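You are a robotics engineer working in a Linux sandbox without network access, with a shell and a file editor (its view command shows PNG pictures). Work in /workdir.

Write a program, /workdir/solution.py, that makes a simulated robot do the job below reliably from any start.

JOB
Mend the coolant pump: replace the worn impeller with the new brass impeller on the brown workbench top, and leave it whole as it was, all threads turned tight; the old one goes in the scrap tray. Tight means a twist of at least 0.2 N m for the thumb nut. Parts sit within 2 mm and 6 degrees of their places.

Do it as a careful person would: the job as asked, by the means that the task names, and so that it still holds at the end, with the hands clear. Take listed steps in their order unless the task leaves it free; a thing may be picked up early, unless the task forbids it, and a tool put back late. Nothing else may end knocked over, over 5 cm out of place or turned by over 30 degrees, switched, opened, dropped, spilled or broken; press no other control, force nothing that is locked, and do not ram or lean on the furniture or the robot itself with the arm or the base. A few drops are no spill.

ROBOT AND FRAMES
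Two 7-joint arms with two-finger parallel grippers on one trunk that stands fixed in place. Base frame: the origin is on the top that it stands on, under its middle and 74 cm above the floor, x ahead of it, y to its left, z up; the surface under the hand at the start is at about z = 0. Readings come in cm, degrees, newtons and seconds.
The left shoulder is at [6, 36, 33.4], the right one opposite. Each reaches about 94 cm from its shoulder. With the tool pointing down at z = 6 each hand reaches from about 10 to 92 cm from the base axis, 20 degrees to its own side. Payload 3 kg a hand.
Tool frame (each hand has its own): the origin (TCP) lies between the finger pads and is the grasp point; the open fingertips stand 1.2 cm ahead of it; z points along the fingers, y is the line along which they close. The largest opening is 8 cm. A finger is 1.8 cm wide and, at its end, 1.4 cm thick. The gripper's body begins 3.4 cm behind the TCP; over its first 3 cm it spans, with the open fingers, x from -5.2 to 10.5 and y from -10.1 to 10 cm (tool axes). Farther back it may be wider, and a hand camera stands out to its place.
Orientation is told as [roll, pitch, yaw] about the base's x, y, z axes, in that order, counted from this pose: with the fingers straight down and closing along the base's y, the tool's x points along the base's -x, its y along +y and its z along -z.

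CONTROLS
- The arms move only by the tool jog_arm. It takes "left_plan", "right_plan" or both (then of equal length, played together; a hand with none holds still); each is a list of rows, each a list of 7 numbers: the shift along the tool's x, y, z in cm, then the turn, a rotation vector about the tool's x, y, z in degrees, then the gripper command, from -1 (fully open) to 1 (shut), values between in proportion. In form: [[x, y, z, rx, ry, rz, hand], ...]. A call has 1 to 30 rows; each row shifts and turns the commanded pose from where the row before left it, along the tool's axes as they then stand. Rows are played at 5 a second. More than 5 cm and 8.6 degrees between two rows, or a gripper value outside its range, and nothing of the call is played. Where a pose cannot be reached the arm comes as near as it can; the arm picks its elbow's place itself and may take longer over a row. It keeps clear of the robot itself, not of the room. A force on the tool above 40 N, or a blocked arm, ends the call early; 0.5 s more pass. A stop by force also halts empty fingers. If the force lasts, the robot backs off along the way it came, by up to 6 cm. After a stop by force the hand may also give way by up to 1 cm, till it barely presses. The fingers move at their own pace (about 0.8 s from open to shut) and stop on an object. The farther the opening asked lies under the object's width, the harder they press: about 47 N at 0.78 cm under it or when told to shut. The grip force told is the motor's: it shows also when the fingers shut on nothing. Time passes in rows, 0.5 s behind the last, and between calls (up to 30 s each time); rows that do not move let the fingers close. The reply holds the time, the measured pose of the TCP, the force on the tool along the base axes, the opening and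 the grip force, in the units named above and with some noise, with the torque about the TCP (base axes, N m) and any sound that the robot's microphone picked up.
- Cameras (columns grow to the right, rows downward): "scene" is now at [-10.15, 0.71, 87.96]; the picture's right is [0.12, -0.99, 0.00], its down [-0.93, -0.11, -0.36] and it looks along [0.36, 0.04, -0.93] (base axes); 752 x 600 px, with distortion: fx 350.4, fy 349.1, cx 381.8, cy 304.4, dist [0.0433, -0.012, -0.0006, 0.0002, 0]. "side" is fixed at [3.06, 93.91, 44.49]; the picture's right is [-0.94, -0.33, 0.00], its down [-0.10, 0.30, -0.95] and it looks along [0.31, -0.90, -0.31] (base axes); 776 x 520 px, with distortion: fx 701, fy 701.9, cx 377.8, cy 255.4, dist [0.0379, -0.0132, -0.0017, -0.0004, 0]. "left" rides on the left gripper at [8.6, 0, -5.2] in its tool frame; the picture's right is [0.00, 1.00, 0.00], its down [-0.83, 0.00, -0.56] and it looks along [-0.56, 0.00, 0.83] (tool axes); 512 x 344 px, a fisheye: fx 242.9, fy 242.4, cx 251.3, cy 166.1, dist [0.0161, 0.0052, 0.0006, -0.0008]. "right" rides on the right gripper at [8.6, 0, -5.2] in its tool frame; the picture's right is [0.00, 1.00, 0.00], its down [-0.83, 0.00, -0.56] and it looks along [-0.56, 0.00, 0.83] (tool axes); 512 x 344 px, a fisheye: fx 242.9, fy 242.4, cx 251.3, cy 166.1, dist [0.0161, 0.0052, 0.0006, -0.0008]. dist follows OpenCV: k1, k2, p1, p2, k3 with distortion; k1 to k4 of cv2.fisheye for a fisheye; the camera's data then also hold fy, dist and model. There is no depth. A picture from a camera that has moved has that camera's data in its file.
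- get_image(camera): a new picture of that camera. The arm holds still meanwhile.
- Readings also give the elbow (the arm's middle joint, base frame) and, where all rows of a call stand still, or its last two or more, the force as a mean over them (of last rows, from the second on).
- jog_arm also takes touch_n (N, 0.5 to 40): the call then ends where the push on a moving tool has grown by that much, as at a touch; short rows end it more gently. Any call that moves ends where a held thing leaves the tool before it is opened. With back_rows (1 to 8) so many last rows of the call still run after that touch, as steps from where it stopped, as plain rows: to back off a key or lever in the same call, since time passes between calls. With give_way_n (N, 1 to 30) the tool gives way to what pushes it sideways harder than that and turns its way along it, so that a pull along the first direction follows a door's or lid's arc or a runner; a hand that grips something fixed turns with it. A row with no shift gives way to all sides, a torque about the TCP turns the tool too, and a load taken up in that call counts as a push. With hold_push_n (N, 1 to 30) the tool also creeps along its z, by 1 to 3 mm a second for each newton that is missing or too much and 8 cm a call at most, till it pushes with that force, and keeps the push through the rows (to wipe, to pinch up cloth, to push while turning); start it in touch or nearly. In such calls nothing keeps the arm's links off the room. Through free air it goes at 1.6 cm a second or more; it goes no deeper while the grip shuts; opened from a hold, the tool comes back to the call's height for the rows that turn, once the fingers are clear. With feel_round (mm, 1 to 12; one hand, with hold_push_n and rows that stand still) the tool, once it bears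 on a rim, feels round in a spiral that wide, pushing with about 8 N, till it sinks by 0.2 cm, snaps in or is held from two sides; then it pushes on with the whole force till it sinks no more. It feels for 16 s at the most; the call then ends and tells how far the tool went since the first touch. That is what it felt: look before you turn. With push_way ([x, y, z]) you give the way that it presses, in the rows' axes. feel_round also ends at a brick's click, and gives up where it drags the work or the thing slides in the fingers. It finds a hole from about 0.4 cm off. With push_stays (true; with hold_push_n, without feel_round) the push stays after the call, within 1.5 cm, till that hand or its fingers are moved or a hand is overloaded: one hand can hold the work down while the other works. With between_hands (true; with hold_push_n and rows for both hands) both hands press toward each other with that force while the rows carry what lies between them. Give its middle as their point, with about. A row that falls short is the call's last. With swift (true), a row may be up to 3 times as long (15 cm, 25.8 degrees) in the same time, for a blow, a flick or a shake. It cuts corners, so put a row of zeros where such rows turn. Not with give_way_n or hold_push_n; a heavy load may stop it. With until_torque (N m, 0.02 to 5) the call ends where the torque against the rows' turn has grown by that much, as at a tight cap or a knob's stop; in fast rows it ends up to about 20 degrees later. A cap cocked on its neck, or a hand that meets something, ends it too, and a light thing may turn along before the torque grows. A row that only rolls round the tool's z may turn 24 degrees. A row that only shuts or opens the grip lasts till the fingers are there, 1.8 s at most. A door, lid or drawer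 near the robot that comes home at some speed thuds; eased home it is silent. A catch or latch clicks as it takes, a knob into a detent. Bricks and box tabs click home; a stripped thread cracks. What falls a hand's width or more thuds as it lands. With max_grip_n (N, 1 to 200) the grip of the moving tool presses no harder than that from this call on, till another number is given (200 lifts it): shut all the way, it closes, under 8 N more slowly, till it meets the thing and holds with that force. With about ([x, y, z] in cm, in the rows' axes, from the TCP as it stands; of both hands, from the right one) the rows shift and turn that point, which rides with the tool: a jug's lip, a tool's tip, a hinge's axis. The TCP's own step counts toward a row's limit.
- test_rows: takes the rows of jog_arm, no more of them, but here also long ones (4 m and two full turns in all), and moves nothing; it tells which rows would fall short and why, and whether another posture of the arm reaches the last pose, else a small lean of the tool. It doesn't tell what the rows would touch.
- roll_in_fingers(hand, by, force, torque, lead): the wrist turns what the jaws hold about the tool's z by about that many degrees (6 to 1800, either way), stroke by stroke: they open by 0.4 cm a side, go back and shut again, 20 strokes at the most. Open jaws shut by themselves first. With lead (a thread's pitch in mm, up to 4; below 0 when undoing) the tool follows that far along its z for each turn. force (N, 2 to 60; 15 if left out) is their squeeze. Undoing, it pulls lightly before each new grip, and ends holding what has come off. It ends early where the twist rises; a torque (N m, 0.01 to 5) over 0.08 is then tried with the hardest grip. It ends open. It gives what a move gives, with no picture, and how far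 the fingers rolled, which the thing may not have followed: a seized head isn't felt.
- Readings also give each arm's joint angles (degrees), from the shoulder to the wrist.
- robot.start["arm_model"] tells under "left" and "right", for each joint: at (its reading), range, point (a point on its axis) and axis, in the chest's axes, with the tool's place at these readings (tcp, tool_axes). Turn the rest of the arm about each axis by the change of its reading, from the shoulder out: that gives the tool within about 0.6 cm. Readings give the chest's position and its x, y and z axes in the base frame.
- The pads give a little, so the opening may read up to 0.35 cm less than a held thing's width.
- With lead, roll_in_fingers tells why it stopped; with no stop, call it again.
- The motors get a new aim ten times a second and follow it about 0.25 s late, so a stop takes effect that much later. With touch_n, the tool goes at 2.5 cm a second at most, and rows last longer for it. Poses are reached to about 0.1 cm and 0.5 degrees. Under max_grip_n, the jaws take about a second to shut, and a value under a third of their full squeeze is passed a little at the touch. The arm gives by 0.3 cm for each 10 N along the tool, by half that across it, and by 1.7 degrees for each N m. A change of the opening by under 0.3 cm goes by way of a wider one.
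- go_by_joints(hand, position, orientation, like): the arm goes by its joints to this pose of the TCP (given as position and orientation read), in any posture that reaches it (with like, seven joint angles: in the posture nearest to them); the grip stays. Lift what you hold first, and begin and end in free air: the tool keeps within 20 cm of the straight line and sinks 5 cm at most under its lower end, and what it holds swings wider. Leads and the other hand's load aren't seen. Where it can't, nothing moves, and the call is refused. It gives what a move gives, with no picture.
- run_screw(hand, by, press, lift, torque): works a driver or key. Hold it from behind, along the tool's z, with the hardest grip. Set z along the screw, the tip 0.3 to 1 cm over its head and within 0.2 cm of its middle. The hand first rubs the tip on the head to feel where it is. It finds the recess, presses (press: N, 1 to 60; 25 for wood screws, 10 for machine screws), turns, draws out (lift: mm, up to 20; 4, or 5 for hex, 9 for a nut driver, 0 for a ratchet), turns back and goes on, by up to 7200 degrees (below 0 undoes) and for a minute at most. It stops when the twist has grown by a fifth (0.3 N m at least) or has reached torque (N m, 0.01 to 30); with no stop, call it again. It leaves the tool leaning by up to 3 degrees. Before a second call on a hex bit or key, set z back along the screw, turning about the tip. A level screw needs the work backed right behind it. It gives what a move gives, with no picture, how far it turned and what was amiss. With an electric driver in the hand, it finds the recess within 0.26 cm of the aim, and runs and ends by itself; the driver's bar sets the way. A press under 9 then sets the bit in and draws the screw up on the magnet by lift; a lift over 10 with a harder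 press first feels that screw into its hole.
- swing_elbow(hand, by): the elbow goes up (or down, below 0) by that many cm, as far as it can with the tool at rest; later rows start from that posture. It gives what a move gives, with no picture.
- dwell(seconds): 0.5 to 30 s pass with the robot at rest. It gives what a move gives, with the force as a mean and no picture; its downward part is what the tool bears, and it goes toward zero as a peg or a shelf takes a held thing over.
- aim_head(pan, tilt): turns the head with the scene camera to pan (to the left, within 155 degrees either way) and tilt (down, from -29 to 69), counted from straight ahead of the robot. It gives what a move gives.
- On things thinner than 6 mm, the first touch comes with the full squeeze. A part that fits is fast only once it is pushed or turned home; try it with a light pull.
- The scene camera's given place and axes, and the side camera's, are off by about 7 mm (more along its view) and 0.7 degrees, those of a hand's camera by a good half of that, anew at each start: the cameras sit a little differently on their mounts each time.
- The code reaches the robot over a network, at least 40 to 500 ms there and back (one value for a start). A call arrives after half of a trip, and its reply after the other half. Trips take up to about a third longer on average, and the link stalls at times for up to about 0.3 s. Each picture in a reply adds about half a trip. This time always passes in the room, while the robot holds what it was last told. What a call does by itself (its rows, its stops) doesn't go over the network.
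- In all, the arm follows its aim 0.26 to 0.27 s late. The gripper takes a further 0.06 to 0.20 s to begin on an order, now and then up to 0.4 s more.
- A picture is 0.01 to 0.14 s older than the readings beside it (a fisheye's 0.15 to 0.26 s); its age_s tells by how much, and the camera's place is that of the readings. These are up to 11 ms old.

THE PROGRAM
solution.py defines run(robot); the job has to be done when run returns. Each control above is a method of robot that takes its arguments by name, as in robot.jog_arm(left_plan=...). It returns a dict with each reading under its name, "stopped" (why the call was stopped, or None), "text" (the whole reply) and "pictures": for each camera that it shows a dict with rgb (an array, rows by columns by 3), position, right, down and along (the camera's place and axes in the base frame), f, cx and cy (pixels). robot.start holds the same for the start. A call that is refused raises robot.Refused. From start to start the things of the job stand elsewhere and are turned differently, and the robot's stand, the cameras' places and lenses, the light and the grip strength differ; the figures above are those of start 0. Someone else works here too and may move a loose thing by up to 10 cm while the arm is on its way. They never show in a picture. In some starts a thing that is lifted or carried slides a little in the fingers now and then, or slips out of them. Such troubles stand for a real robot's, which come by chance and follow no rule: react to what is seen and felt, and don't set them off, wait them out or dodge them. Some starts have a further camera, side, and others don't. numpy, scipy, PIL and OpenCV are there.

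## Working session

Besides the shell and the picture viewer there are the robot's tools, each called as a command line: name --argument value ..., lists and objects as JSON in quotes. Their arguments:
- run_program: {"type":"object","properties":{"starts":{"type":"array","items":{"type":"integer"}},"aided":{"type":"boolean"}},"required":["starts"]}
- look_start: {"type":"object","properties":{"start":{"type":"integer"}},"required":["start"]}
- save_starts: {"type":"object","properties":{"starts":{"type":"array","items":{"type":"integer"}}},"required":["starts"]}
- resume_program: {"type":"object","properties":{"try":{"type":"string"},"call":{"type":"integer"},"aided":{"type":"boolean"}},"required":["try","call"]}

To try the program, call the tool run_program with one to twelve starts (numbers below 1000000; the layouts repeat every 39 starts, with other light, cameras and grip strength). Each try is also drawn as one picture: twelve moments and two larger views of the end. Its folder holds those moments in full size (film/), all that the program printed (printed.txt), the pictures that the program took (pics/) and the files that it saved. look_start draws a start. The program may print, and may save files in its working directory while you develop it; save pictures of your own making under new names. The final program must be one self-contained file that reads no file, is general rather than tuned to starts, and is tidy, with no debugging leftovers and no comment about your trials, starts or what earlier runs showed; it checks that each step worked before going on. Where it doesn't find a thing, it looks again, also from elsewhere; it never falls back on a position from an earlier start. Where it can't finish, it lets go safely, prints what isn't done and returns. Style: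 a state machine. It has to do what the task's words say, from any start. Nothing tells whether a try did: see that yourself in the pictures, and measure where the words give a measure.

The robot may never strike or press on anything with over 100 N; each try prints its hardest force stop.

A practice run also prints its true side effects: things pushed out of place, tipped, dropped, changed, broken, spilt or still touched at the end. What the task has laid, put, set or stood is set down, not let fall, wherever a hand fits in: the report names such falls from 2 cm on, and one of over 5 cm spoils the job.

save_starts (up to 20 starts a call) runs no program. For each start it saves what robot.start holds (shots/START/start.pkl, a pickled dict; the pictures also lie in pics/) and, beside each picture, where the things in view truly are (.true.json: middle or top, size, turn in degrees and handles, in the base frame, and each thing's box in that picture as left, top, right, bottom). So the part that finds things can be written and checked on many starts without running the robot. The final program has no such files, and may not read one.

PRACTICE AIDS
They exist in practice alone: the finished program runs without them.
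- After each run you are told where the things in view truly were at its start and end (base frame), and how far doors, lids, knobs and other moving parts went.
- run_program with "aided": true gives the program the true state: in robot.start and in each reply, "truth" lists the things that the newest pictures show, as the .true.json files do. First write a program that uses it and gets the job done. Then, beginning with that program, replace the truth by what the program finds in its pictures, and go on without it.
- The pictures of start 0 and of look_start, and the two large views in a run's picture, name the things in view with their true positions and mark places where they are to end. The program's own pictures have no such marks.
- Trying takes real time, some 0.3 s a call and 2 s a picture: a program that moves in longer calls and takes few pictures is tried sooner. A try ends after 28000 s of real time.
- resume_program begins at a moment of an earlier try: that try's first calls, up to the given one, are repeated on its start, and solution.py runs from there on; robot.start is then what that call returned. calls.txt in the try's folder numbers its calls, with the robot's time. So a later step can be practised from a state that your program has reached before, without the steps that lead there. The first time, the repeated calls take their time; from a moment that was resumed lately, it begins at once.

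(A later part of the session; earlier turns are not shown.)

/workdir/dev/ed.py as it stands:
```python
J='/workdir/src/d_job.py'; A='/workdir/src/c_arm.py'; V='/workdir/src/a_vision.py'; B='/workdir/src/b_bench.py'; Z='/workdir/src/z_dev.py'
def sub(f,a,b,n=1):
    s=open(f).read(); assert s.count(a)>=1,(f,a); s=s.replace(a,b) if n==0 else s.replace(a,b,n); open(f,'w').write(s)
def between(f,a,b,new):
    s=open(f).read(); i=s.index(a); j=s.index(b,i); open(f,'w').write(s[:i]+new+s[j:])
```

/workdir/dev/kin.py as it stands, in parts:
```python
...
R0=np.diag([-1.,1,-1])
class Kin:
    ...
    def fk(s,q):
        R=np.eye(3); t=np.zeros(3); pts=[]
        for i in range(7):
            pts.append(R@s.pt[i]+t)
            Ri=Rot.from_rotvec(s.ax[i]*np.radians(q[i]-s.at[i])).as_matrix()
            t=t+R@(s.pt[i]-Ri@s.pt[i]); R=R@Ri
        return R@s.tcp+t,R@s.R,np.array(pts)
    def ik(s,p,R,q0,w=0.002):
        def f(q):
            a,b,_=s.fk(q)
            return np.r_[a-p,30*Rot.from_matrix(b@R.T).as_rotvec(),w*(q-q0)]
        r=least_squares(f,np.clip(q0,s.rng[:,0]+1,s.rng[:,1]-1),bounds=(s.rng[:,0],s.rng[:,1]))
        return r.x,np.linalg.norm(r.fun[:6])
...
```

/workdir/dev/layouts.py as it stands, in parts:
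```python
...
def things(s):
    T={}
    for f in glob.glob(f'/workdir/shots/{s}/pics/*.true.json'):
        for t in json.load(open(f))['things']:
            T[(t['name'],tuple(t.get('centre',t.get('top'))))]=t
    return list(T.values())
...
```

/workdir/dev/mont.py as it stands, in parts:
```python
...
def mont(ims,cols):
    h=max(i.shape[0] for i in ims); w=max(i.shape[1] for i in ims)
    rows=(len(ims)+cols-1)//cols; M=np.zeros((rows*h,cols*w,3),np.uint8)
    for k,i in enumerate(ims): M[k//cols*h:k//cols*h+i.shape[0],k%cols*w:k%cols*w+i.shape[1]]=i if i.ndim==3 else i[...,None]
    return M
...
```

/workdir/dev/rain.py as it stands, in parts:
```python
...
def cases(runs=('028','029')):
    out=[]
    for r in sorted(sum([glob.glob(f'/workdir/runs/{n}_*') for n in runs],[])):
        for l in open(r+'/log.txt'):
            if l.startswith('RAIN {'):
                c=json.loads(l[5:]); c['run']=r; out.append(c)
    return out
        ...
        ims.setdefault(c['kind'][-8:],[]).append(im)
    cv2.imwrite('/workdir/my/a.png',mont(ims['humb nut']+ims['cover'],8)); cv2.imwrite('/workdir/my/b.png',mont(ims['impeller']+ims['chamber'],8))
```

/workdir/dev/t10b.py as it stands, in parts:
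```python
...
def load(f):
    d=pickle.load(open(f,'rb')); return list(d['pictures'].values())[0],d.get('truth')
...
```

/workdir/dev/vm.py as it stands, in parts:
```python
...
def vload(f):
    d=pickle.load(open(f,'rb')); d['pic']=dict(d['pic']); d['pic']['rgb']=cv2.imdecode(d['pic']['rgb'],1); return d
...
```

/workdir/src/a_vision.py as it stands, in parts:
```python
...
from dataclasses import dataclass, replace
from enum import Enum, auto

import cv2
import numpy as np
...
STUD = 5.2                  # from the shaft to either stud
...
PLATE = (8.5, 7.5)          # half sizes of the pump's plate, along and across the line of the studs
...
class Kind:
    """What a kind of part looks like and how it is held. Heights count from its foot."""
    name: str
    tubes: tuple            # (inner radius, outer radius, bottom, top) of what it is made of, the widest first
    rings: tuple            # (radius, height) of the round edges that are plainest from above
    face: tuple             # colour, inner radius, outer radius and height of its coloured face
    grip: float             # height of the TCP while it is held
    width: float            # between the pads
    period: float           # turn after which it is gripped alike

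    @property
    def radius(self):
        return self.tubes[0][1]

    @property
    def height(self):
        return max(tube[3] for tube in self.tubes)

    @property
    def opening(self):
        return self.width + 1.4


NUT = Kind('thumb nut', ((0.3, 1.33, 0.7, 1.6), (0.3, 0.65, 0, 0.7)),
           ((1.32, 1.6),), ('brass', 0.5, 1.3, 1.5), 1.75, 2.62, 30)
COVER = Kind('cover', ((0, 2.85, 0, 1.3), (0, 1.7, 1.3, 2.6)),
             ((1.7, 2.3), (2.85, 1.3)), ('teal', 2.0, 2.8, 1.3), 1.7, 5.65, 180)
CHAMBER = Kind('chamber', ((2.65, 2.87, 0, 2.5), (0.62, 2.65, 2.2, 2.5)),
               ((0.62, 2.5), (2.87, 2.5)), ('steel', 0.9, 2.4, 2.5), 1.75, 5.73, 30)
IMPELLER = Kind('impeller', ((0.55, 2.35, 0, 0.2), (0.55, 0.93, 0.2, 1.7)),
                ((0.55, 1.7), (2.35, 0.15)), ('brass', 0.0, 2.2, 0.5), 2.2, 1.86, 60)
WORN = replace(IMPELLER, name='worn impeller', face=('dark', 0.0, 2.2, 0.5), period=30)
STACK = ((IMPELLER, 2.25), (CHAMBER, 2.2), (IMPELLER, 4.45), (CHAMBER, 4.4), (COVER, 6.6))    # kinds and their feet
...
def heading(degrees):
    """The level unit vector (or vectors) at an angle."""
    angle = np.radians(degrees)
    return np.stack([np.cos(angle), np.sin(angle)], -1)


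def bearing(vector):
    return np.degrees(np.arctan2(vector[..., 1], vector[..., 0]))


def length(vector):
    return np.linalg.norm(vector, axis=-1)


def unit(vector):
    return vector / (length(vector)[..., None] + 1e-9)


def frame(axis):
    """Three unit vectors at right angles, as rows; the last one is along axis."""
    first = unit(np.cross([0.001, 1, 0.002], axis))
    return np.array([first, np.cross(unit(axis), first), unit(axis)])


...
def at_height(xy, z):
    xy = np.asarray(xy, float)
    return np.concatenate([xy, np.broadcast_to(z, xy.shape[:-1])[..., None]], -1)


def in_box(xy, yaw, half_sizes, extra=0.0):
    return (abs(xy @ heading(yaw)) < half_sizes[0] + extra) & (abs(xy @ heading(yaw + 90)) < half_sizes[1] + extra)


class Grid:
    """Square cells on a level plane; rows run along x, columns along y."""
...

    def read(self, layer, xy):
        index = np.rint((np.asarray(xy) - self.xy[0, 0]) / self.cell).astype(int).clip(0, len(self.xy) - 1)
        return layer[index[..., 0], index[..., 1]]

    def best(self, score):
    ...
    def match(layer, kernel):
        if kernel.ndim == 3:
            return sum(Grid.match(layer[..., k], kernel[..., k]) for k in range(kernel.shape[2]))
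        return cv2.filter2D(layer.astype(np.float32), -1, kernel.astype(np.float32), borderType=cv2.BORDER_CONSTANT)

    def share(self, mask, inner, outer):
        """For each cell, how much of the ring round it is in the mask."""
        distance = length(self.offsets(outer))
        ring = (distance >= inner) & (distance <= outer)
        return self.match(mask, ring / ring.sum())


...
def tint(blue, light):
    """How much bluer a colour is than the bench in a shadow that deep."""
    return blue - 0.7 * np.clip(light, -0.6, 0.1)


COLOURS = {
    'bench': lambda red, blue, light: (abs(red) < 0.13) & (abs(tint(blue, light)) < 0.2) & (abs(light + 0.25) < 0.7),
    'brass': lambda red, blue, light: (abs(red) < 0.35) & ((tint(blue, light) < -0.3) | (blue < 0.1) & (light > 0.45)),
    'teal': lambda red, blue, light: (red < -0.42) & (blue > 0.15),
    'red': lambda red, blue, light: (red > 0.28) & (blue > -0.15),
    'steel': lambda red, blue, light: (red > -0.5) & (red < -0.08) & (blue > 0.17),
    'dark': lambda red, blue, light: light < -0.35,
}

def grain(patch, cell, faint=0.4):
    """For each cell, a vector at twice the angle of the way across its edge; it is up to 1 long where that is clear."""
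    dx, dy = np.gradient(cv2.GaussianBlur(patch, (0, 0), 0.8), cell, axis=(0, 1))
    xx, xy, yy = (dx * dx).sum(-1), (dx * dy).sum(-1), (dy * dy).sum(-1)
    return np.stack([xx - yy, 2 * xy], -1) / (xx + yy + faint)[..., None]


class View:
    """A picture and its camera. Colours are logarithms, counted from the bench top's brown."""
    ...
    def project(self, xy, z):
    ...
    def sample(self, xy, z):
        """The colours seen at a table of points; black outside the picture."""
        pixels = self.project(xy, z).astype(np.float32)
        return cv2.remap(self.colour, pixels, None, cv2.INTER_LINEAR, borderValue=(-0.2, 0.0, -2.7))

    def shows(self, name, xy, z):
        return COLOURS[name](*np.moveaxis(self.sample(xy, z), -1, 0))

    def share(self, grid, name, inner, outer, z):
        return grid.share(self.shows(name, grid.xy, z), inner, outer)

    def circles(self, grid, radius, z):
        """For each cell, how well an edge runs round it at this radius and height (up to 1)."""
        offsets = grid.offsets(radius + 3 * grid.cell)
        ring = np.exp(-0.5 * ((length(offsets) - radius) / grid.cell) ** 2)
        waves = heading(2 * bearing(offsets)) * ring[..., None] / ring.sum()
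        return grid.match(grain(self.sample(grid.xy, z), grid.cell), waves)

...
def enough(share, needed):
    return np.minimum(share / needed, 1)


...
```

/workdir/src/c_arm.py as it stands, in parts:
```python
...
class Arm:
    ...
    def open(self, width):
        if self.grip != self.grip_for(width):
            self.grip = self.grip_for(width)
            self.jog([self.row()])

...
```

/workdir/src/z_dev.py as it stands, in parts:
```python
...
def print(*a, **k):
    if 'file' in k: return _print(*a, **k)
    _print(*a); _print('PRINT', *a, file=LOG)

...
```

```bash
cd /workdir/dev; cat > e3.py <<'EOF'
from ed import *
sub(V,"from enum import Enum, auto\n","from enum import Enum, auto\nfrom functools import cache\n")
sub(V,"face=('dark', 0.0, 2.2, 0.5)","face=('dull', 0.0, 2.2, 0.5)")
sub(V,"    'dark': lambda red, blue, light: light < -0.35,\n","    'dull': lambda red, blue, light: (abs(red) < 0.4) & (abs(tint(blue, light) - 0.05) < 0.35) & (light < 0.2),\n")
sub(V,'''    @property
    def opening(self):
        return self.width + 1.4
''','''    @property
    def opening(self):
        return self.width + 1.4

    def depth(self, rise):
        """How far it reaches below its middle when its axis rises by that share (1: upright, -1: upside down)."""
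        return np.max([(self.height / 2 - z) * rise + outer * np.sqrt(abs(1 - rise ** 2))
                       for _, outer, *ends in self.tubes for z in ends], 0)
''')
s=open(V).read()
s+='''

# Seeing a part that has fallen

AXES = np.array([at_height(np.sin(np.radians(tilt)) * heading(way), np.cos(np.radians(tilt))) for tilt in range(0, 181, 10)
                 for way in np.linspace(0, 360, max(1, round(36 * np.sin(np.radians(tilt)))), endpoint=False)])


@cache
def contour(kind, aspect):
    """The edges that a part shows to an eye that many degrees off its axis, towards x: points, ways along, weights."""
    ring, edges = heading(np.arange(0, 360, 6)), {}
    for inner, outer, bottom, top in kind.tubes:
        for radius, z in ((inner, bottom), (inner, top), (outer, bottom), (outer, top)):
            edges[radius, z] = np.c_[at_height(radius * ring, z), at_height(ring[:, ::-1] * [-1, 1], 0),
                                     np.full(len(ring), radius ** 0.5 / len(ring))]
        edges[outer] = [(0, side * outer, z, 0, 0, 1, (top - bottom) / outer ** 0.5 / (20 * np.pi))
                        for side in (-1, 1) for z in np.linspace(bottom, top, 10)]
    points, ways, weights = np.split(np.vstack(list(edges.values())), [3, 6], 1)
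    rays = points[:, None] + np.arange(0.3, 6, 0.05)[:, None] * heading(90 - aspect) @ np.eye(3)[::2]
    radius, z, rim = length(rays[..., :2]), rays[..., 2], 0.1 * (1 - ways[:, 2:])
    hidden = np.any([(radius > inner - rim) & (radius < outer + rim) & (z > bottom) & (z < top)
                     for inner, outer, bottom, top in kind.tubes], (0, 2))
    return points[~hidden] - [0, 0, kind.height / 2], ways[~hidden], weights[~hidden, 0] / kind.radius ** 0.5


def pose_scores(view, kind, near, middles, slack):
    """For each of the AXES and each of some middles round near, how well such a part fits a view."""
    cell = kind.radius / 16
    grid, stamp = Grid((0, 0), 2.5 * kind.radius, cell), Grid((0, 0), 1.3 * kind.radius, cell)
    axes, distance = frame(view.origin - near), length(view.origin - near)

    def flat(offsets):
        local = offsets @ axes.T
        return local[..., :2] / (1 - local[..., 2:] / distance)

    plane = near + grid.xy @ axes[:2]
    field = cv2.GaussianBlur(grain(view.sample(plane[..., :2], plane[..., 2]), cell, 1.5 / kind.radius ** 2), (0, 0), 0.4)
    colour = enough(grid.share(view.shows(kind.face[0], plane[..., :2], plane[..., 2]), 0, 0.85 * kind.radius), 0.35)
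    cells, blur = grid.index(flat(middles - near)), np.ones((2 * round(slack / cell) + 1,) * 2)
    for axis in AXES:
        points, ways, weights = contour(kind, 5 * round(np.degrees(np.arccos(np.clip(axis @ axes[2], -1, 1))) / 5))
        aside = unit(np.cross(axis, axes[2]))
        turn = np.array([np.cross(aside, axis), aside, axis])
        ways = ways @ turn @ axes[:2].T
        weights = weights * length(ways)
        kernel = np.zeros(stamp.xy.shape)
        np.add.at(kernel, stamp.index(flat(points @ turn)), -heading(2 * bearing(ways)) * weights[:, None])
        yield cv2.dilate(grid.match(field, kernel) - 0.3 * weights.sum() - 0.8 * (1 - colour), blur)[cells]


def fit_pose(views, kind, near, vacant, floors, slack):
    """The middle and axis of a part that lies any way up within its radius of near, and how well that fits.

    It is taken to lie where vacant allows, most likely flat on one of the floors. The views may be off by slack.
    """
    steps = np.linspace(-kind.radius, kind.radius, 33)
    middles = near + np.stack(np.meshgrid(steps, steps, steps[abs(steps) < 2]), -1).reshape(-1, 3)
    middles = middles[vacant(middles)]
    lowest = np.float32(middles[:, 2]) - np.float32(kind.depth(AXES[:, 2:]))
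    score = -0.4 * np.clip(np.min([abs(lowest - floor) for floor in floors], 0) - 0.1, 0, 0.5)
    score[[0, -1]] += 0.06
    for view in views:
        for total, fits in zip(score, pose_scores(view, kind, near, middles, slack)):
            total += fits / len(views)
    axis, middle = np.unravel_index(np.argmax(score), score.shape)
    return middles[middle], AXES[axis], float(score[axis, middle])


def spot_strays(views, kind, near, vacant, count):
    """The likeliest places of a fallen part, where the views agree on its colour and its round rim."""
    grid = Grid(near, 30, 0.2)
    heights = np.r_[np.arange(0.3, 3, 0.6), np.arange(3.5, 12, 1.0)]
    scores = np.array([np.mean([view.circles(grid, kind.radius, z) + 0.6 * view.share(grid, kind.face[0], 0, 0.8 * kind.radius, z)
                                for view in views], 0) for z in heights])
    points = np.array([at_height(grid.xy, z) for z in np.maximum(heights, kind.height / 2 + 0.3)])
    scores *= vacant(points)
    places = []
    while len(places) < count and scores.max() > 0.3:
        places.append(points[np.unravel_index(np.argmax(scores), scores.shape)])
        scores[length(points - places[-1]) < max(2.5, 1.3 * kind.radius)] = 0
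    return places
'''
open(V,'w').write(s)
sub(V,'''    def read(self, layer, xy):
        index = np.rint((np.asarray(xy) - self.xy[0, 0]) / self.cell).astype(int).clip(0, len(self.xy) - 1)
        return layer[index[..., 0], index[..., 1]]
''','''    def index(self, xy):
        index = np.rint((np.asarray(xy) - self.xy[0, 0]) / self.cell).astype(int).clip(0, len(self.xy) - 1)
        return index[..., 0], index[..., 1]

    def read(self, layer, xy):
        return layer[self.index(xy)]
''')
EOF
python e3.py; cat > est2.py <<'EOF'
import sys,time; from rain import *
from a_vision import *
from layouts import things
KINDS={k.name:k for k in (NUT,COVER,CHAMBER,IMPELLER,WORN)}
def views_of(c,k):
    return [View(d['pic'],d['mount']) for d in (vload(f"{c['run']}/v{n:04d}.pkl") for n in c[k])]
def vac(c,kind):
    pump=np.array(c['pump']); known=[at_height(xy,KINDS[n].height/2) for n,xy in c['lying'] if KINDS[n].tubes==kind.tubes]
    known+=[at_height(pump,f+k.height/2) for (k,f),on in zip(STACK,c['on']) if on and k.tubes==kind.tubes]
    known+=[at_height(pump+s*STUD*heading(c['pump_yaw']),8.7) for s,on in zip((1,-1),c['on'][5:]) if on and kind is NUT]
    L=[t for t in things(int(c['run'].split('start')[1])) if t['name']=='pump leaflet'][0]
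    def vacant(p):
        d=length(p[...,:2]-pump)
        ok=(p[...,2]>0.5)&((p[...,2]<3.6)|(d<8))&((d>3.5)|(p[...,2]>2.4))&~in_box(p[...,:2]-L['centre'][:2],L['yaw'],(21,9.65),-1)&(length(p[...,:2])>7)&(length(p[...,:2]-[6,-36])>10)&(length(p[...,:2]-[6,36])>10)
        for k in known: ok&=length(p-k)>1.2
        return ok
    return vacant
def one(a):
    i,c=a; t=c['true']; kind=KINDS[c['kind']]; V=views_of(c,'wide'); T=np.array(t['centre']); v=vac(c,kind); t0=time.time()
    S=spot_strays(V,kind,c['lost'],v,6); t1=time.time()-t0; out=[]
    for s in S:
        m,a,sc=fit_pose(V,kind,s,v,(0,0.55) if in_box(s[:2]-c['pump'],c['pump_yaw'],PLATE,kind.radius) else (0,),0)
        out.append((sc,length(m-T)<1.5,m-at_height(c['pump'],0),np.degrees(np.arccos(a[2]))))
    return f"{i} {c['kind'][:6]} t{t['tilt']} d{length(T[:2]-c['lost']):.0f} {t1:.0f}s "+' '.join(f"*{o[0]:.2f}({o[3]:.0f})" if o[1] else f"{o[0]:.2f}"+(str(o[2].round()) if o[0]>0.25 else '') for o in out)
if __name__=='__main__':
    from multiprocessing import Pool
    cv2.setNumThreads(1); np.set_printoptions(precision=1,suppress=True)
    for l in Pool(2).imap(one,[(i,c) for i,c in enumerate(cases()) if c['true']['centre'][2]>0]): print(l)
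EOF
OMP_NUM_THREADS=1 python est2.py
```

```text
0 thumb  t180 d2 2s *0.81(180) -0.30 *0.11(160) -0.20 0.34[6. 0. 1.] -0.37
1 thumb  t180 d10 2s *0.86(180) 0.14 0.65[ 6. -0.  1.] 0.10 -0.02 -0.12
2 cover t0 d18 2s 0.26[2. 6. 2.] -0.07 *0.92(0) 0.17 -0.15 -0.20
3 chambe t180 d8 2s *1.28(180) 0.08 0.13 -0.00 -0.18 -0.04
4 impell t12 d7 2s *1.38(10) -0.13 *0.49(20) -0.14 -0.12 -0.70
5 chambe t160 d14 2s *1.02(160) 0.20 0.10 0.25 0.32[23. -1.  3.] 0.01
6 worn i t0 d20 2s 0.80[  9. -23.   1.] 0.91[  2. -27.   1.] 0.87[  7. -27.   1.] 0.92[  0. -26.   1.] -0.01 0.58[ 10. -24.   2.]
8 thumb  t0 d17 1s *0.92(0) *0.46(140) 0.62[ 5. -0.  1.] 0.27[ 9. 18.  1.] 0.31[ 9. 18.  1.] 0.41[6. 0. 2.]
9 cover t12 d2 1s *0.82(20) -0.03 -0.22 -0.15 -0.07 *0.05(150)
10 chambe t180 d13 1s *0.95(170) -0.02 -0.15 -0.16 0.27[4. 7. 3.] 0.02
11 impell t0 d0 1s *1.24(0) 0.37[ 8. 18.  2.] -0.14 -0.20 0.03 *0.83(10)
12 thumb  t180 d13 1s *0.75(180) 0.54[ 5. -0.  1.] -0.08 0.18 -0.10 0.26[6. 1. 2.]
13 thumb  t180 d7 1s *0.76(180) 0.08 0.36[5. 0. 1.] -0.03 0.19 -0.36
14 cover t10 d6 1s 0.21 -0.09 *0.86(0) -0.19 -0.22 -0.04
15 chambe t71 d2 2s 0.30[4. 9. 1.] *0.02(70) 0.19 -0.02 0.04 0.05
16 thumb  t180 d5 1s *0.90(180) 0.54[6. 0. 2.] 0.16 0.13 0.42[-0. -6.  8.] 0.37[6. 1. 2.]
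17 thumb  t180 d25 1s -0.07 0.41[-13.  20.   1.] *0.04(180) -0.41 -0.12 0.31[-12.  20.   1.]
18 cover t180 d21 1s *0.56(180) 0.25 0.15 -0.15 -0.21 -0.17
19 chambe t0 d35 1s 0.27[5. 6. 3.] 0.03 0.01 0.01 0.21 0.31[24.  4.  3.]
20 impell t180 d8 1s *1.90(180) 0.86[-12.  20.   2.] *1.26(170) -0.42 -0.77
21 chambe t6 d6 1s *1.34(0) 0.18 0.20 0.05 -0.24 -0.11
22 worn i t0 d6 2s *0.97(0) 0.45[ 19. -10.   2.] 0.24 0.33[11. -1.  2.] 0.21 0.17
23 thumb  t0 d3 1s *0.86(0) 0.15 0.21 *0.12(150) -0.17 -0.39
24 cover t0 d18 1s 0.19 0.16 *0.87(0) -0.16 -0.17 -0.24
25 chambe t180 d7 2s *1.10(180) 0.32[12.  1.  1.] 0.27[4. 4. 3.] -0.01 0.38[ 40. -17.   3.] 0.13
26 impell t0 d6 2s *1.41(0) -0.06 *0.39(30) *0.25(120) 0.05 -0.46
27 chambe t10 d1 2s *1.36(0) 0.19 -0.02 0.07 -0.12 -0.15
28 worn i t180 d3 2s *0.69(180) 0.34[13.  3.  3.] 0.24 0.13 0.43[-15. -13.   2.] 0.28[-18. -11.   2.]
29 thumb  t180 d16 1s *0.77(180) 0.18 0.63[ 5. -0.  1.] 0.04 -0.10 -0.36
30 thumb  t0 d0 1s *0.82(0) -0.37 -0.47 -0.27 0.03 -0.96
31 cover t0 d18 1s 0.20 0.03 *0.84(0) -0.19 0.15 -0.17
32 chambe t169 d14 1s 0.17 *0.28(170) 0.11 -0.09 -0.19 -0.22
33 impell t9 d20 1s *1.26(0) 0.74[-14.   8.   2.] *0.93(0) 0.58[-7. -4.  2.] -0.19 0.76[-15.   8.   2.]
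34 chambe t180 d5 2s *1.21(180) 0.64[-8.  0.  3.] 0.21 0.19 0.13 0.13
35 worn i t124 d8 1s 0.52[  8. -12.   3.] 0.07 0.16 0.74[  8. -26.   1.] 0.76[  9. -26.   1.] 0.32[  3. -17.   2.]
36 thumb  t180 d30 1s 0.97[17. 16.  1.] *-0.14(180) 0.26[18. 16.  2.] -0.42 -0.06 -0.25
37 cover t180 d6 1s *0.50(180) -0.16 0.04 -0.00 0.11 -0.07
38 chambe t45 d3 2s *0.38(40) 0.07 -0.01 0.12 0.28[5. 5. 3.] 0.18
39 thumb  t180 d1 1s *0.76(180) 0.32[ 0. -6.  8.] 0.61[ 5. -0.  1.] 0.30[-3. 17.  1.] 0.10 -0.18
40 thumb  t180 d4 1s *0.78(180) *0.12(150) 0.46[6. 0. 1.] -0.40 -0.35 -0.40
41 cover t0 d17 1s 0.21 -0.05 *0.87(0) 0.17 -0.14 -0.22
42 chambe t0 d20 2s 0.30[20.  1.  1.] 0.20 0.12 0.07 0.10 0.37[ 31. -17.   3.]
43 impell t18 d12 1s *1.52(10) *1.22(20) -0.12 0.10 0.10 0.14
45 thumb  t180 d44 1s 0.59[ 6. -0.  1.] 0.45[-1. 25.  1.] -0.02 0.46[6. 1. 2.] 0.39[-1. 24.  1.] -0.46
46 cover t0 d19 2s 0.21 *0.99(0) 0.18 -0.17 0.13 -0.18
47 chambe t0 d19 2s *0.55(0) 0.09 0.30[3. 3. 3.] 0.01 0.22 0.63[-0.  0.  5.]
48 impell t177 d15 2s *0.93(180) -0.13 0.11 *0.72(20) -0.19 0.09
49 chambe t180 d6 2s *1.31(180) 0.39[13.  1.  1.] 0.13 0.26[2. 8. 4.] 0.28[-5.  3.  4.] 0.19
50 worn i t14 d6 2s *1.05(10) 0.34[18. -3.  1.] 0.72[  7. -12.   2.] 0.30[16. -3.  2.] 0.25 0.54[ 22. -14.   2.]
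51 thumb  t0 d0 1s *0.90(20) 0.24 0.19 -0.23 0.06 0.13
52 thumb  t143 d8 1s *0.79(140) 0.59[ 6. -0.  1.] *0.23(150) -0.12 0.42[6. 1. 2.] -0.42
53 cover t0 d15 2s 0.23 0.19 *0.94(0) -0.11 0.21 -0.20
54 chambe t180 d26 2s 0.33[10.  2.  1.] 0.39[2. 9. 3.] 0.14 0.30[15. -1.  3.] 0.08 0.49[-0. -1.  3.]
55 impell t180 d10 2s *1.77(180) -0.14 0.23 *1.36(170) -0.35 0.25[-5.  5.  3.]
56 chambe t31 d2 1s *1.15(20) *0.47(20) -0.04 0.26[2. 4. 4.] 0.19 0.08
57 thumb  t180 d27 1s *0.39(170) 0.34[-0. -6.  8.] 0.52[ 5. -0.  1.] 0.09 *0.33(140) 0.23
58 thumb  t180 d39 1s 0.15 0.07 *-0.01(0) -0.07 -0.47 -0.35
59 cover t0 d14 2s *0.88(0) -0.12 -0.38 0.01 0.04 -0.35
60 chambe t180 d4 2s *1.15(180) 0.19 0.23 -0.00 0.46[ 34. -13.   3.] 0.40[28. -7.  3.]
61 impell t0 d21 2s *1.21(0) 0.57[-12.  -2.   2.] *0.60(10) 0.69[-12.  -1.   2.] -0.01 0.00
```

```bash
cd /workdir/dev; cat > e4.py <<'EOF'
from ed import *
sub(V,"    'dull': lambda red, blue, light: (abs(red) < 0.4) & (abs(tint(blue, light) - 0.05) < 0.35) & (light < 0.2),\n",
"""    'dull': lambda red, blue, light: (abs(red) < 0.28) & (abs(tint(blue, light) - 0.05) < 0.35) & (light < 0.2),
    'shiny': lambda *colour: COLOURS['steel'](*colour) | COLOURS['dull'](*colour),
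""")
sub(V,"('steel', 0.9, 2.4, 2.5)","('shiny', 0.9, 2.4, 2.5)")
between(V,"def spot_strays","    points = np.array([at_height",'''def spot_strays(views, kind, near, vacant, count):
    """The likeliest places of a fallen part, where the views agree on its colour and its round rim."""
    def signs(view, z):
        colour = view.shows(kind.face[0], grid.xy, z) & ~view.shows('bench', grid.xy, z)
        return view.circles(grid, kind.radius, z) + 0.6 * grid.share(colour, 0, 0.8 * kind.radius)

    grid = Grid(near, 30, 0.2)
    heights = np.r_[np.arange(0.3, 3, 0.6), np.arange(3.5, 12, 1.0)]
    scores = np.array([np.mean([signs(view, z) for view in views], 0) for z in heights])
''')
E='/workdir/dev/est2.py'
between(E,"    pump=np.array(c['pump']); known","    L=[t for","""    pump=np.array(c['pump']); known=[at_height(xy,KINDS[n].height/2) for n,xy in c['lying']]
    known+=[at_height(pump,f+k.height/2) for (k,f),on in zip(STACK,c['on']) if on and k.tubes==kind.tubes]
    known+=[at_height(pump+s*STUD*heading(c['pump_yaw']),8.7) for s,on in zip((1,-1),c['on'][5:]) if on]+[at_height(pump+[5.7,0],1.3)]
""")
sub(E,"        for k in known: ok&=length(p-k)>1.2\n        return ok\n    return vacant","        return ok\n    return vacant,np.array(known)")
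sub(E,"v=vac(c,kind); t0","v,known=vac(c,kind); t0")
sub(E,"spot_strays(V,kind,c['lost'],v,6)","spot_strays(V,kind,c['lost'],v,8)")
sub(E,"    for s in S:\n","    for s in [s for s in S if length(s-known).min()>1.2][:6]:\n")
sub(E,"        out.append((sc,","        if length(m-known).min()>1.2: out.append((sc,")
sub(E,"""f"{o[0]:.2f}"+(str(o[2].round()) if o[0]>0.25 else '') for o in out)""","""f"{o[0]:.2f}{o[2].round()}{o[3]:.0f}" if o[0]>0.3 else '.' for o in out)""")
sub(E,"if c['true']['centre'][2]>0]","if c['true']['centre'][2]>0 and (len(sys.argv)<2 or c['kind'][:4] in sys.argv)]")
EOF
python e4.py; OMP_NUM_THREADS=1 python est2.py cham worn impe | sed 's/  */ /g'
```

```text
3 chambe t180 d8 2s *1.28(180) . . . . .
4 impell t12 d7 2s *1.38(10) *0.49(20) . . .
5 chambe t160 d14 2s *1.02(160) . 0.32[23. -1. 3.]50 0.38[23. -2. 3.]50 .
6 worn i t0 d20 2s *-0.03(0) . . . .
10 chambe t180 d13 2s *0.95(170) . . . . .
11 impell t0 d0 2s *1.24(0) . *0.83(10)
15 chambe t71 d2 2s *0.02(70) . . . . .
19 chambe t0 d35 2s . 0.42[ 3. -9. 3.]60 . . 0.32[24. 4. 3.]60 .
20 impell t180 d8 2s *1.90(180) *1.26(170) . .
21 chambe t6 d6 2s *1.34(0) 0.39[-1. 0. 3.]50 . . . .
22 worn i t0 d6 2s *0.97(0) . 0.37[ 7. -15. 2.]110 .
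25 chambe t180 d7 2s *1.10(180) . . 0.38[ 40. -17. 3.]130 . .
26 impell t0 d6 2s *1.41(0) *0.39(30) . *0.95(150)
27 chambe t10 d1 2s *1.36(0) 0.40[ 1. -0. 3.]30 . . . .
28 worn i t180 d3 2s . *0.68(180) . 0.33[13. 3. 2.]70 .
32 chambe t169 d14 2s *0.28(170) . . . . .
33 impell t9 d20 2s *1.26(0) *0.93(0) 0.58[-7. -4. 2.]50 0.49[-7. -4. 3.]50
34 chambe t180 d5 2s *1.21(180) . . . . 0.48[ 7. -9. 3.]50
35 worn i t124 d8 2s . 0.52[ 8. -12. 3.]110 . . *-0.00(120)
38 chambe t45 d3 2s *0.38(40) . . . . .
42 chambe t0 d20 2s . . . . 0.37[ 31. -17. 3.]60 .
43 impell t18 d12 2s *1.52(10) *1.22(20) . .
47 chambe t0 d19 2s *0.55(0) . 0.31[3. 3. 3.]100 . . .
48 impell t177 d15 2s *0.93(180) *0.72(20)
49 chambe t180 d6 2s *1.31(180) . . 0.31[-0. 0. 3.]20 0.51[ 7. -9. 3.]50 0.42[ 23. -16. 3.]70
50 worn i t14 d6 2s *1.05(10) 0.46[14. 2. 2.]70 .
54 chambe t180 d26 2s 0.39[2. 9. 3.]120 . 0.49[-2. 9. 3.]120 . 0.35[15. -1. 3.]50 .
55 impell t180 d10 2s *1.77(180) . *1.36(170) . .
56 chambe t31 d2 2s *1.15(20) *0.47(20) . . . .
60 chambe t180 d4 2s *1.15(180) . . 0.46[ 34. -13. 3.]60 0.40[28. -7. 3.]70 .
61 impell t0 d21 2s *1.21(0) *0.60(10) .
```

```bash
cd /workdir/dev; python - <<'EOF'
from ed import *
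sub(V,"(abs(red) < 0.28) & (abs(tint(blue, light) - 0.05) < 0.35) & (light < 0.2),","(abs(red) < 0.3) & (blue > -0.3) & (light < 0.2),")
EOF
cat > ov.py <<'EOF'
from est2 import *
def overlay(v,kind,m,a,n=240,draw=True):
    ax=frame(v.origin-m); g=Grid((0,0),1.6*kind.radius,3.2*kind.radius/n); pl=m+g.xy@ax[:2]
    im=cv2.remap(v.picture['rgb'][:,:,::-1].copy(),v.project(pl[...,:2],pl[...,2]).astype(np.float32),None,cv2.INTER_CUBIC)
    p,w,_=contour(kind,5*round(np.degrees(np.arccos(a@ax[2]))/5)); s=unit(np.cross(a,ax[2])); l=p@np.array([np.cross(s,a),s,a])@ax.T
    for i,j in zip(*g.index(l[:,:2]/(1-l[:,2:]/length(v.origin-m)))): 
        if draw: im[i,j]=(0,0,255); im[i,j-1]=(0,0,255)
    return im
if __name__=='__main__':
    C=cases(); ims=[]
    for i in (15,38,32,35,6):
        c=C[i]; kind=KINDS[c['kind']]; T=np.array(c['true']['centre'])
        for k in ('mid','low'):
            V=views_of(c,k); m,a,s=fit_pose(V,kind,T,lambda p:length(p-T)<0.5,(0,),0); print(i,k,m-T,np.degrees(np.arccos(a[2])),s, fit_pose(V,kind,T,vac(c,kind)[0],(0,),0))
            ims+=[overlay(v,kind,m,a) for v in V]
    cv2.imwrite('/workdir/my/a.png',mont(ims,6))
EOF
python ov.py | cut -c1-220
```

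```text
15 mid [-0.179375  0.        0.35875 ] 70.0 0.17065027356147766 (array([ 27.720625, -14.5     ,   6.75875 ]), array([0.79894277, 0.49468442, 0.34202014]), 0.17065027356147766)
15 low [-0.179375  0.        0.35875 ] 70.0 0.3039279580116272 (array([ 27.720625, -14.5     ,   6.75875 ]), array([0.79894277, 0.49468442, 0.34202014]), 0.3039279580116272)
38 mid [-0.179375  0.       -0.179375] 40.00000000000001 0.36862826347351074 (array([24.061875, -9.4     ,  3.126875]), array([0.34202014, 0.        , 0.93969262]), 0.39399823546409607)
38 low [-0.179375  0.        0.      ] 50.0 0.3498402535915375 (array([24.420625, -9.4     ,  5.1     ]), array([0.74683811, 0.17046092, 0.64278761]), 0.3498402535915375)
32 mid [0. 0. 0.] 169.99999999999997 1.2944365739822388 (array([ 19.3, -20.1,   1.7]), array([ 0.17364818,  0.        , -0.98480775]), 1.2944365739822388)
32 low [-0.179375  0.        0.      ] 169.99999999999997 1.333957314491272 (array([ 19.120625, -20.1     ,   1.7     ]), array([ 0.17364818,  0.        , -0.98480775]), 1.333957314491272)
35 mid [-0.146875  0.       -0.440625] 130.0 0.17579762637615204 (array([ 33.553125, -28.4     ,   1.359375]), array([ 4.69066938e-17,  7.66044443e-01, -6.42787610e-01]), 0.17579762637615204)
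35 low [ 0.        0.       -0.146875] 119.99999999999999 0.2301112413406372 (array([ 33.7     , -28.4     ,   1.653125]), array([ 0.1311403 ,  0.85603868, -0.5       ]), 0.2301112413406372)
6 mid [ 0.        0.146875 -0.29375 ] 0.0 1.175140619277954 (array([13.3     , -4.653125,  0.60625 ]), array([0., 0., 1.]), 1.175140619277954)
6 low [ 0.        0.146875 -0.146875] 0.0 0.7762461304664612 (array([13.3     , -4.653125,  0.753125]), array([0., 0., 1.]), 0.7762461304664612)
```

View /workdir/my/a.png

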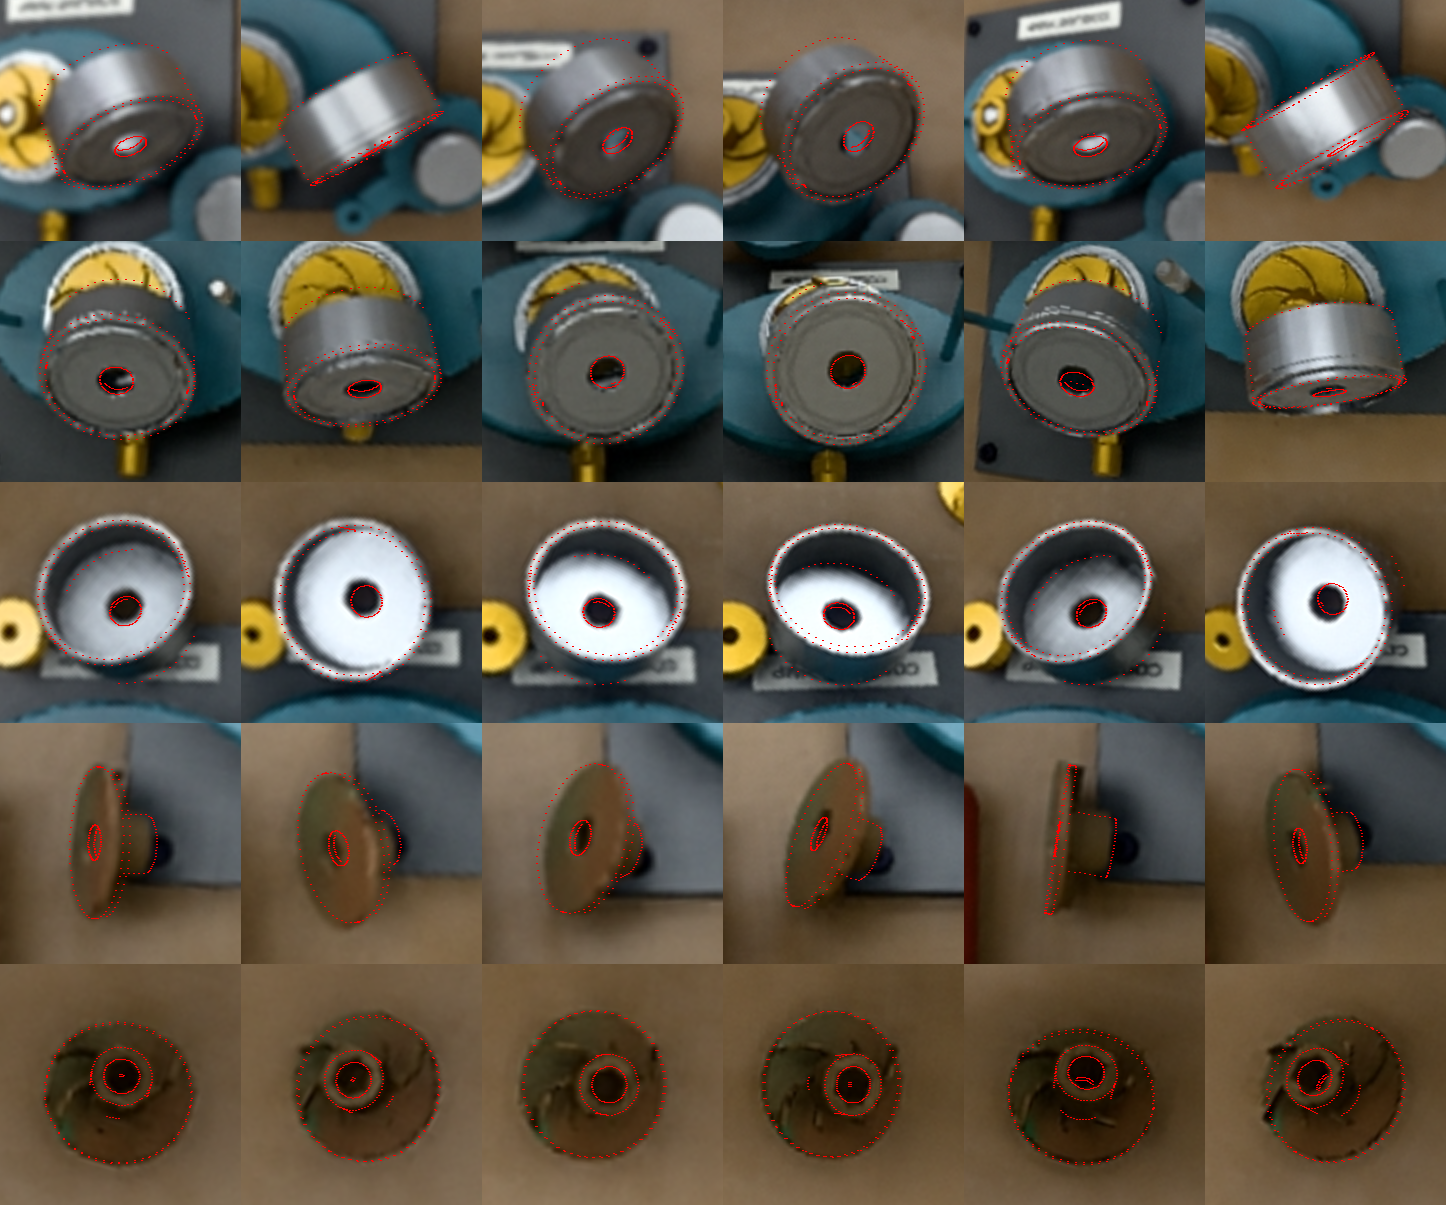

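```bash
cd /workdir/dev; python - <<'EOF'
from ed import *
sub(V,"((2.65, 2.87, 0, 2.5), (0.62, 2.65, 2.2, 2.5))","((2.65, 2.87, 0, 2.2), (0.62, 2.62, 2.1, 2.5))")
EOF
python ov.py | cut -c1-90 | head -6; cat > ik.py <<'EOF'
from kin import *
np.set_printoptions(precision=0,suppress=True,linewidth=170)
st=pickle.load(open('/workdir/shots/0/start.pkl','rb'))
for P in ((36,0,42),(44,0,42)):
  for side,s in (('left',1),('right',-1)):
    k=Kin(st,side)
    for spin in (0,45,90,135):
        z=np.array([0,-s,0.]); x=np.array([np.cos(np.radians(spin)),0,np.sin(np.radians(spin))]); A=np.c_[x,np.cross(z,x),z]
        for q0 in ([20,-10,10,125,60,70,0.],[20,-10,10,125,-60,70,0.]):
            q,e=k.ik(np.array(P,float),A,np.array(q0)); pts=k.fk(q)[2]
            print(P,side,spin,q,round(e,2),'rpy',Rot.from_matrix(A@R0).as_euler('xyz',degrees=True),'elbow',pts[3],'wrist',pts[5],pts[6])
print(Kin(st,'left').pt,Kin(st,'left').ax.round(1),Kin(st,'left').tcp)
EOF
python ik.py 2>/dev/null
```

```text
15 mid [-0.35875  -0.179375 -0.179375] 100.0 0.005576112773269415 (array([ 27.54125 , -14.
15 low [-0.179375  0.        0.179375] 70.0 0.19820623099803925 (array([ 27.720625, -14.5 
38 mid [-0.179375  0.       -0.179375] 40.00000000000001 0.21560834348201752 (array([24.06
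38 low [-0.179375 -0.179375 -0.179375] 50.0 0.26201626658439636 (array([23.52375 , -9.4   
32 mid [0. 0. 0.] 169.99999999999997 1.4605684280395508 (array([ 19.3, -20.1,   1.7]), arr
32 low [0. 0. 0.] 169.99999999999997 1.5316402912139893 (array([ 19.3, -20.1,   1.7]), arr
(36, 0, 42) left 0 [110. -64. -60. 151.  99.  11. 119.] 0.01 rpy [ 90.   0. 180.] elbow [22. 59. 51.] wrist [32. 21. 50.] [36. 10. 42.]
(36, 0, 42) left 0 [ 122.  -80.  -89.  142. -125.   -9.  -48.] 0.0 rpy [ 90.   0. 180.] elbow [30. 58. 39.] wrist [42. 21. 35.] [36. 10. 42.]
(36, 0, 42) left 45 [ 32. -27.   1. 156. 112.  65.  92.] 0.0 rpy [ 90.  45. 180.] elbow [-0. 40. 65.] wrist [30. 21. 48.] [36. 10. 42.]
(36, 0, 42) left 45 [ 124.  -80.  -84.  137. -150.  -10.  -64.] 0.0 rpy [ 90.  45. 180.] elbow [30. 57. 40.] wrist [44. 21. 39.] [36. 10. 42.]
(36, 0, 42) left 90 [ 29. -27.   4. 156. 112.  66.  47.] 0.0 rpy [-90.  90.   0.] elbow [-1. 39. 65.] wrist [30. 21. 48.] [36. 10. 42.]
(36, 0, 42) left 90 [ 124.  -80.  -81.  135. -164.  -10.  -93.] 0.0 rpy [-90.  90.   0.] elbow [30. 57. 40.] wrist [45. 21. 42.] [36. 10. 42.]
(36, 0, 42) left 135 [ 26. -28.   6. 156. 113.  67.   3.] 0.0 rpy [-90.  45.   0.] elbow [-1. 38. 65.] wrist [29. 21. 48.] [36. 10. 42.]
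(36, 0, 42) left 135 [ 34. -27.  -1. 155. 112.  64.   2.] 0.0 rpy [-90.  45.   0.] elbow [ 0. 40. 65.] wrist [30. 21. 48.] [36. 10. 42.]
(36, 0, 42) right 0 [110. -64. -60. 151.  99.  11. 119.] 0.01 rpy [ -90.    0. -180.] elbow [ 22. -59.  51.] wrist [ 32. -21.  50.] [ 36. -10.  42.]
(36, 0, 42) right 0 [ 122.  -80.  -89.  142. -125.   -9.  -48.] 0.0 rpy [ -90.    0. -180.] elbow [ 30. -58.  39.] wrist [ 42. -21.  35.] [ 36. -10.  42.]
(36, 0, 42) right 45 [ 32. -27.   1. 156. 112.  65.  92.] 0.0 rpy [ -90.   45. -180.] elbow [ -0. -40.  65.] wrist [ 30. -21.  48.] [ 36. -10.  42.]
(36, 0, 42) right 45 [ 124.  -80.  -84.  137. -150.  -10.  -64.] 0.0 rpy [ -90.   45. -180.] elbow [ 30. -57.  40.] wrist [ 44. -21.  39.] [ 36. -10.  42.]
(36, 0, 42) right 90 [ 29. -27.   4. 156. 112.  66.  47.] 0.0 rpy [90. 90.  0.] elbow [ -1. -39.  65.] wrist [ 30. -21.  48.] [ 36. -10.  42.]
(36, 0, 42) right 90 [ 124.  -80.  -81.  135. -164.  -10.  -93.] 0.0 rpy [90. 90.  0.] elbow [ 30. -57.  40.] wrist [ 45. -21.  42.] [ 36. -10.  42.]
(36, 0, 42) right 135 [ 26. -28.   6. 156. 113.  67.   3.] 0.0 rpy [90. 45.  0.] elbow [ -1. -38.  65.] wrist [ 29. -21.  48.] [ 36. -10.  42.]
(36, 0, 42) right 135 [ 34. -27.  -1. 155. 112.  64.   2.] 0.0 rpy [90. 45.  0.] elbow [  0. -40.  65.] wrist [ 30. -21.  48.] [ 36. -10.  42.]
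(44, 0, 42) left 0 [118. -68. -69. 142.  90.   8. 119.] 2.2 rpy [ 90.   0. 180.] elbow [26. 57. 48.] wrist [38. 20. 49.] [43.  9. 41.]
(44, 0, 42) left 0 [ 129.  -68.  -95.  125. -124.  -24.  -42.] 0.0 rpy [ 90.   0. 180.] elbow [31. 54. 45.] wrist [50. 21. 36.] [44. 10. 42.]
(44, 0, 42) left 45 [ 23. -14.   2. 144. 107.  71.  93.] 0.0 rpy [ 90.  45. 180.] elbow [ 6. 36. 66.] wrist [38. 21. 48.] [44. 10. 42.]
(44, 0, 42) left 45 [ 130.  -74.  -90.  122. -143.  -21.  -70.] 0.0 rpy [ 90.  45. 180.] elbow [32. 54. 42.] wrist [52. 21. 38.] [44. 10. 42.]
(44, 0, 42) left 90 [ 22. -14.   4. 144. 108.  71.  48.] 0.0 rpy [-90.  90.   0.] elbow [ 6. 35. 66.] wrist [37. 21. 48.] [44. 10. 42.]
(44, 0, 42) left 90 [ 130.  -78.  -85.  119. -164.  -20.  -94.] 0.0 rpy [-90.  90.   0.] elbow [32. 54. 40.] wrist [53. 21. 41.] [44. 10. 42.]
(44, 0, 42) left 135 [ 21. -14.   5. 144. 108.  71.   3.] 0.0 rpy [-90.  45.   0.] elbow [ 6. 35. 66.] wrist [37. 21. 48.] [44. 10. 42.]
(44, 0, 42) left 135 [ 27. -14.  -1. 144. 107.  70.   2.] 0.0 rpy [-90.  45.   0.] elbow [ 6. 36. 66.] wrist [38. 21. 48.] [44. 10. 42.]
(44, 0, 42) right 0 [118. -68. -69. 142.  90.   8. 119.] 2.2 rpy [ -90.    0. -180.] elbow [ 26. -57.  48.] wrist [ 38. -20.  49.] [43. -9. 41.]
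(44, 0, 42) right 0 [ 129.  -68.  -95.  125. -124.  -24.  -42.] 0.0 rpy [ -90.    0. -180.] elbow [ 31. -54.  45.] wrist [ 50. -21.  36.] [ 44. -10.  42.]
(44, 0, 42) right 45 [ 23. -14.   2. 144. 107.  71.  93.] 0.0 rpy [ -90.   45. -180.] elbow [  6. -36.  66.] wrist [ 38. -21.  48.] [ 44. -10.  42.]
(44, 0, 42) right 45 [ 130.  -74.  -90.  122. -143.  -21.  -70.] 0.0 rpy [ -90.   45. -180.] elbow [ 32. -54.  42.] wrist [ 52. -21.  38.] [ 44. -10.  42.]
(44, 0, 42) right 90 [ 22. -14.   4. 144. 108.  71.  48.] 0.0 rpy [90. 90.  0.] elbow [  6. -35.  66.] wrist [ 37. -21.  48.] [ 44. -10.  42.]
(44, 0, 42) right 90 [ 130.  -78.  -85.  119. -164.  -20.  -94.] 0.0 rpy [90. 90.  0.] elbow [ 32. -54.  40.] wrist [ 53. -21.  41.] [ 44. -10.  42.]
(44, 0, 42) right 135 [ 21. -14.   5. 144. 108.  71.   3.] 0.0 rpy [90. 45.  0.] elbow [  6. -35.  66.] wrist [ 37. -21.  48.] [ 44. -10.  42.]
(44, 0, 42) right 135 [ 27. -14.  -1. 144. 107.  70.   2.] 0.0 rpy [90. 45.  0.] elbow [  6. -36.  66.] wrist [ 38. -21.  48.] [ 44. -10.  42.]
[[ 6. 36. 33.]
 [ 6. 36. 33.]
 [-3. 33. 64.]
 [ 5. 35. 66.]
 [38. 46. 49.]
 [38. 46. 49.]
 [47. 48. 38.]] [[ 0.  0. -1.]
 [-0.  1.  0.]
 [ 0.  0. -1.]
 [-0.  1.  0.]
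 [-1. -0.  1.]
 [-0.  1. -0.]
 [ 0.  0.  1.]] [47. 48. 28.]
```

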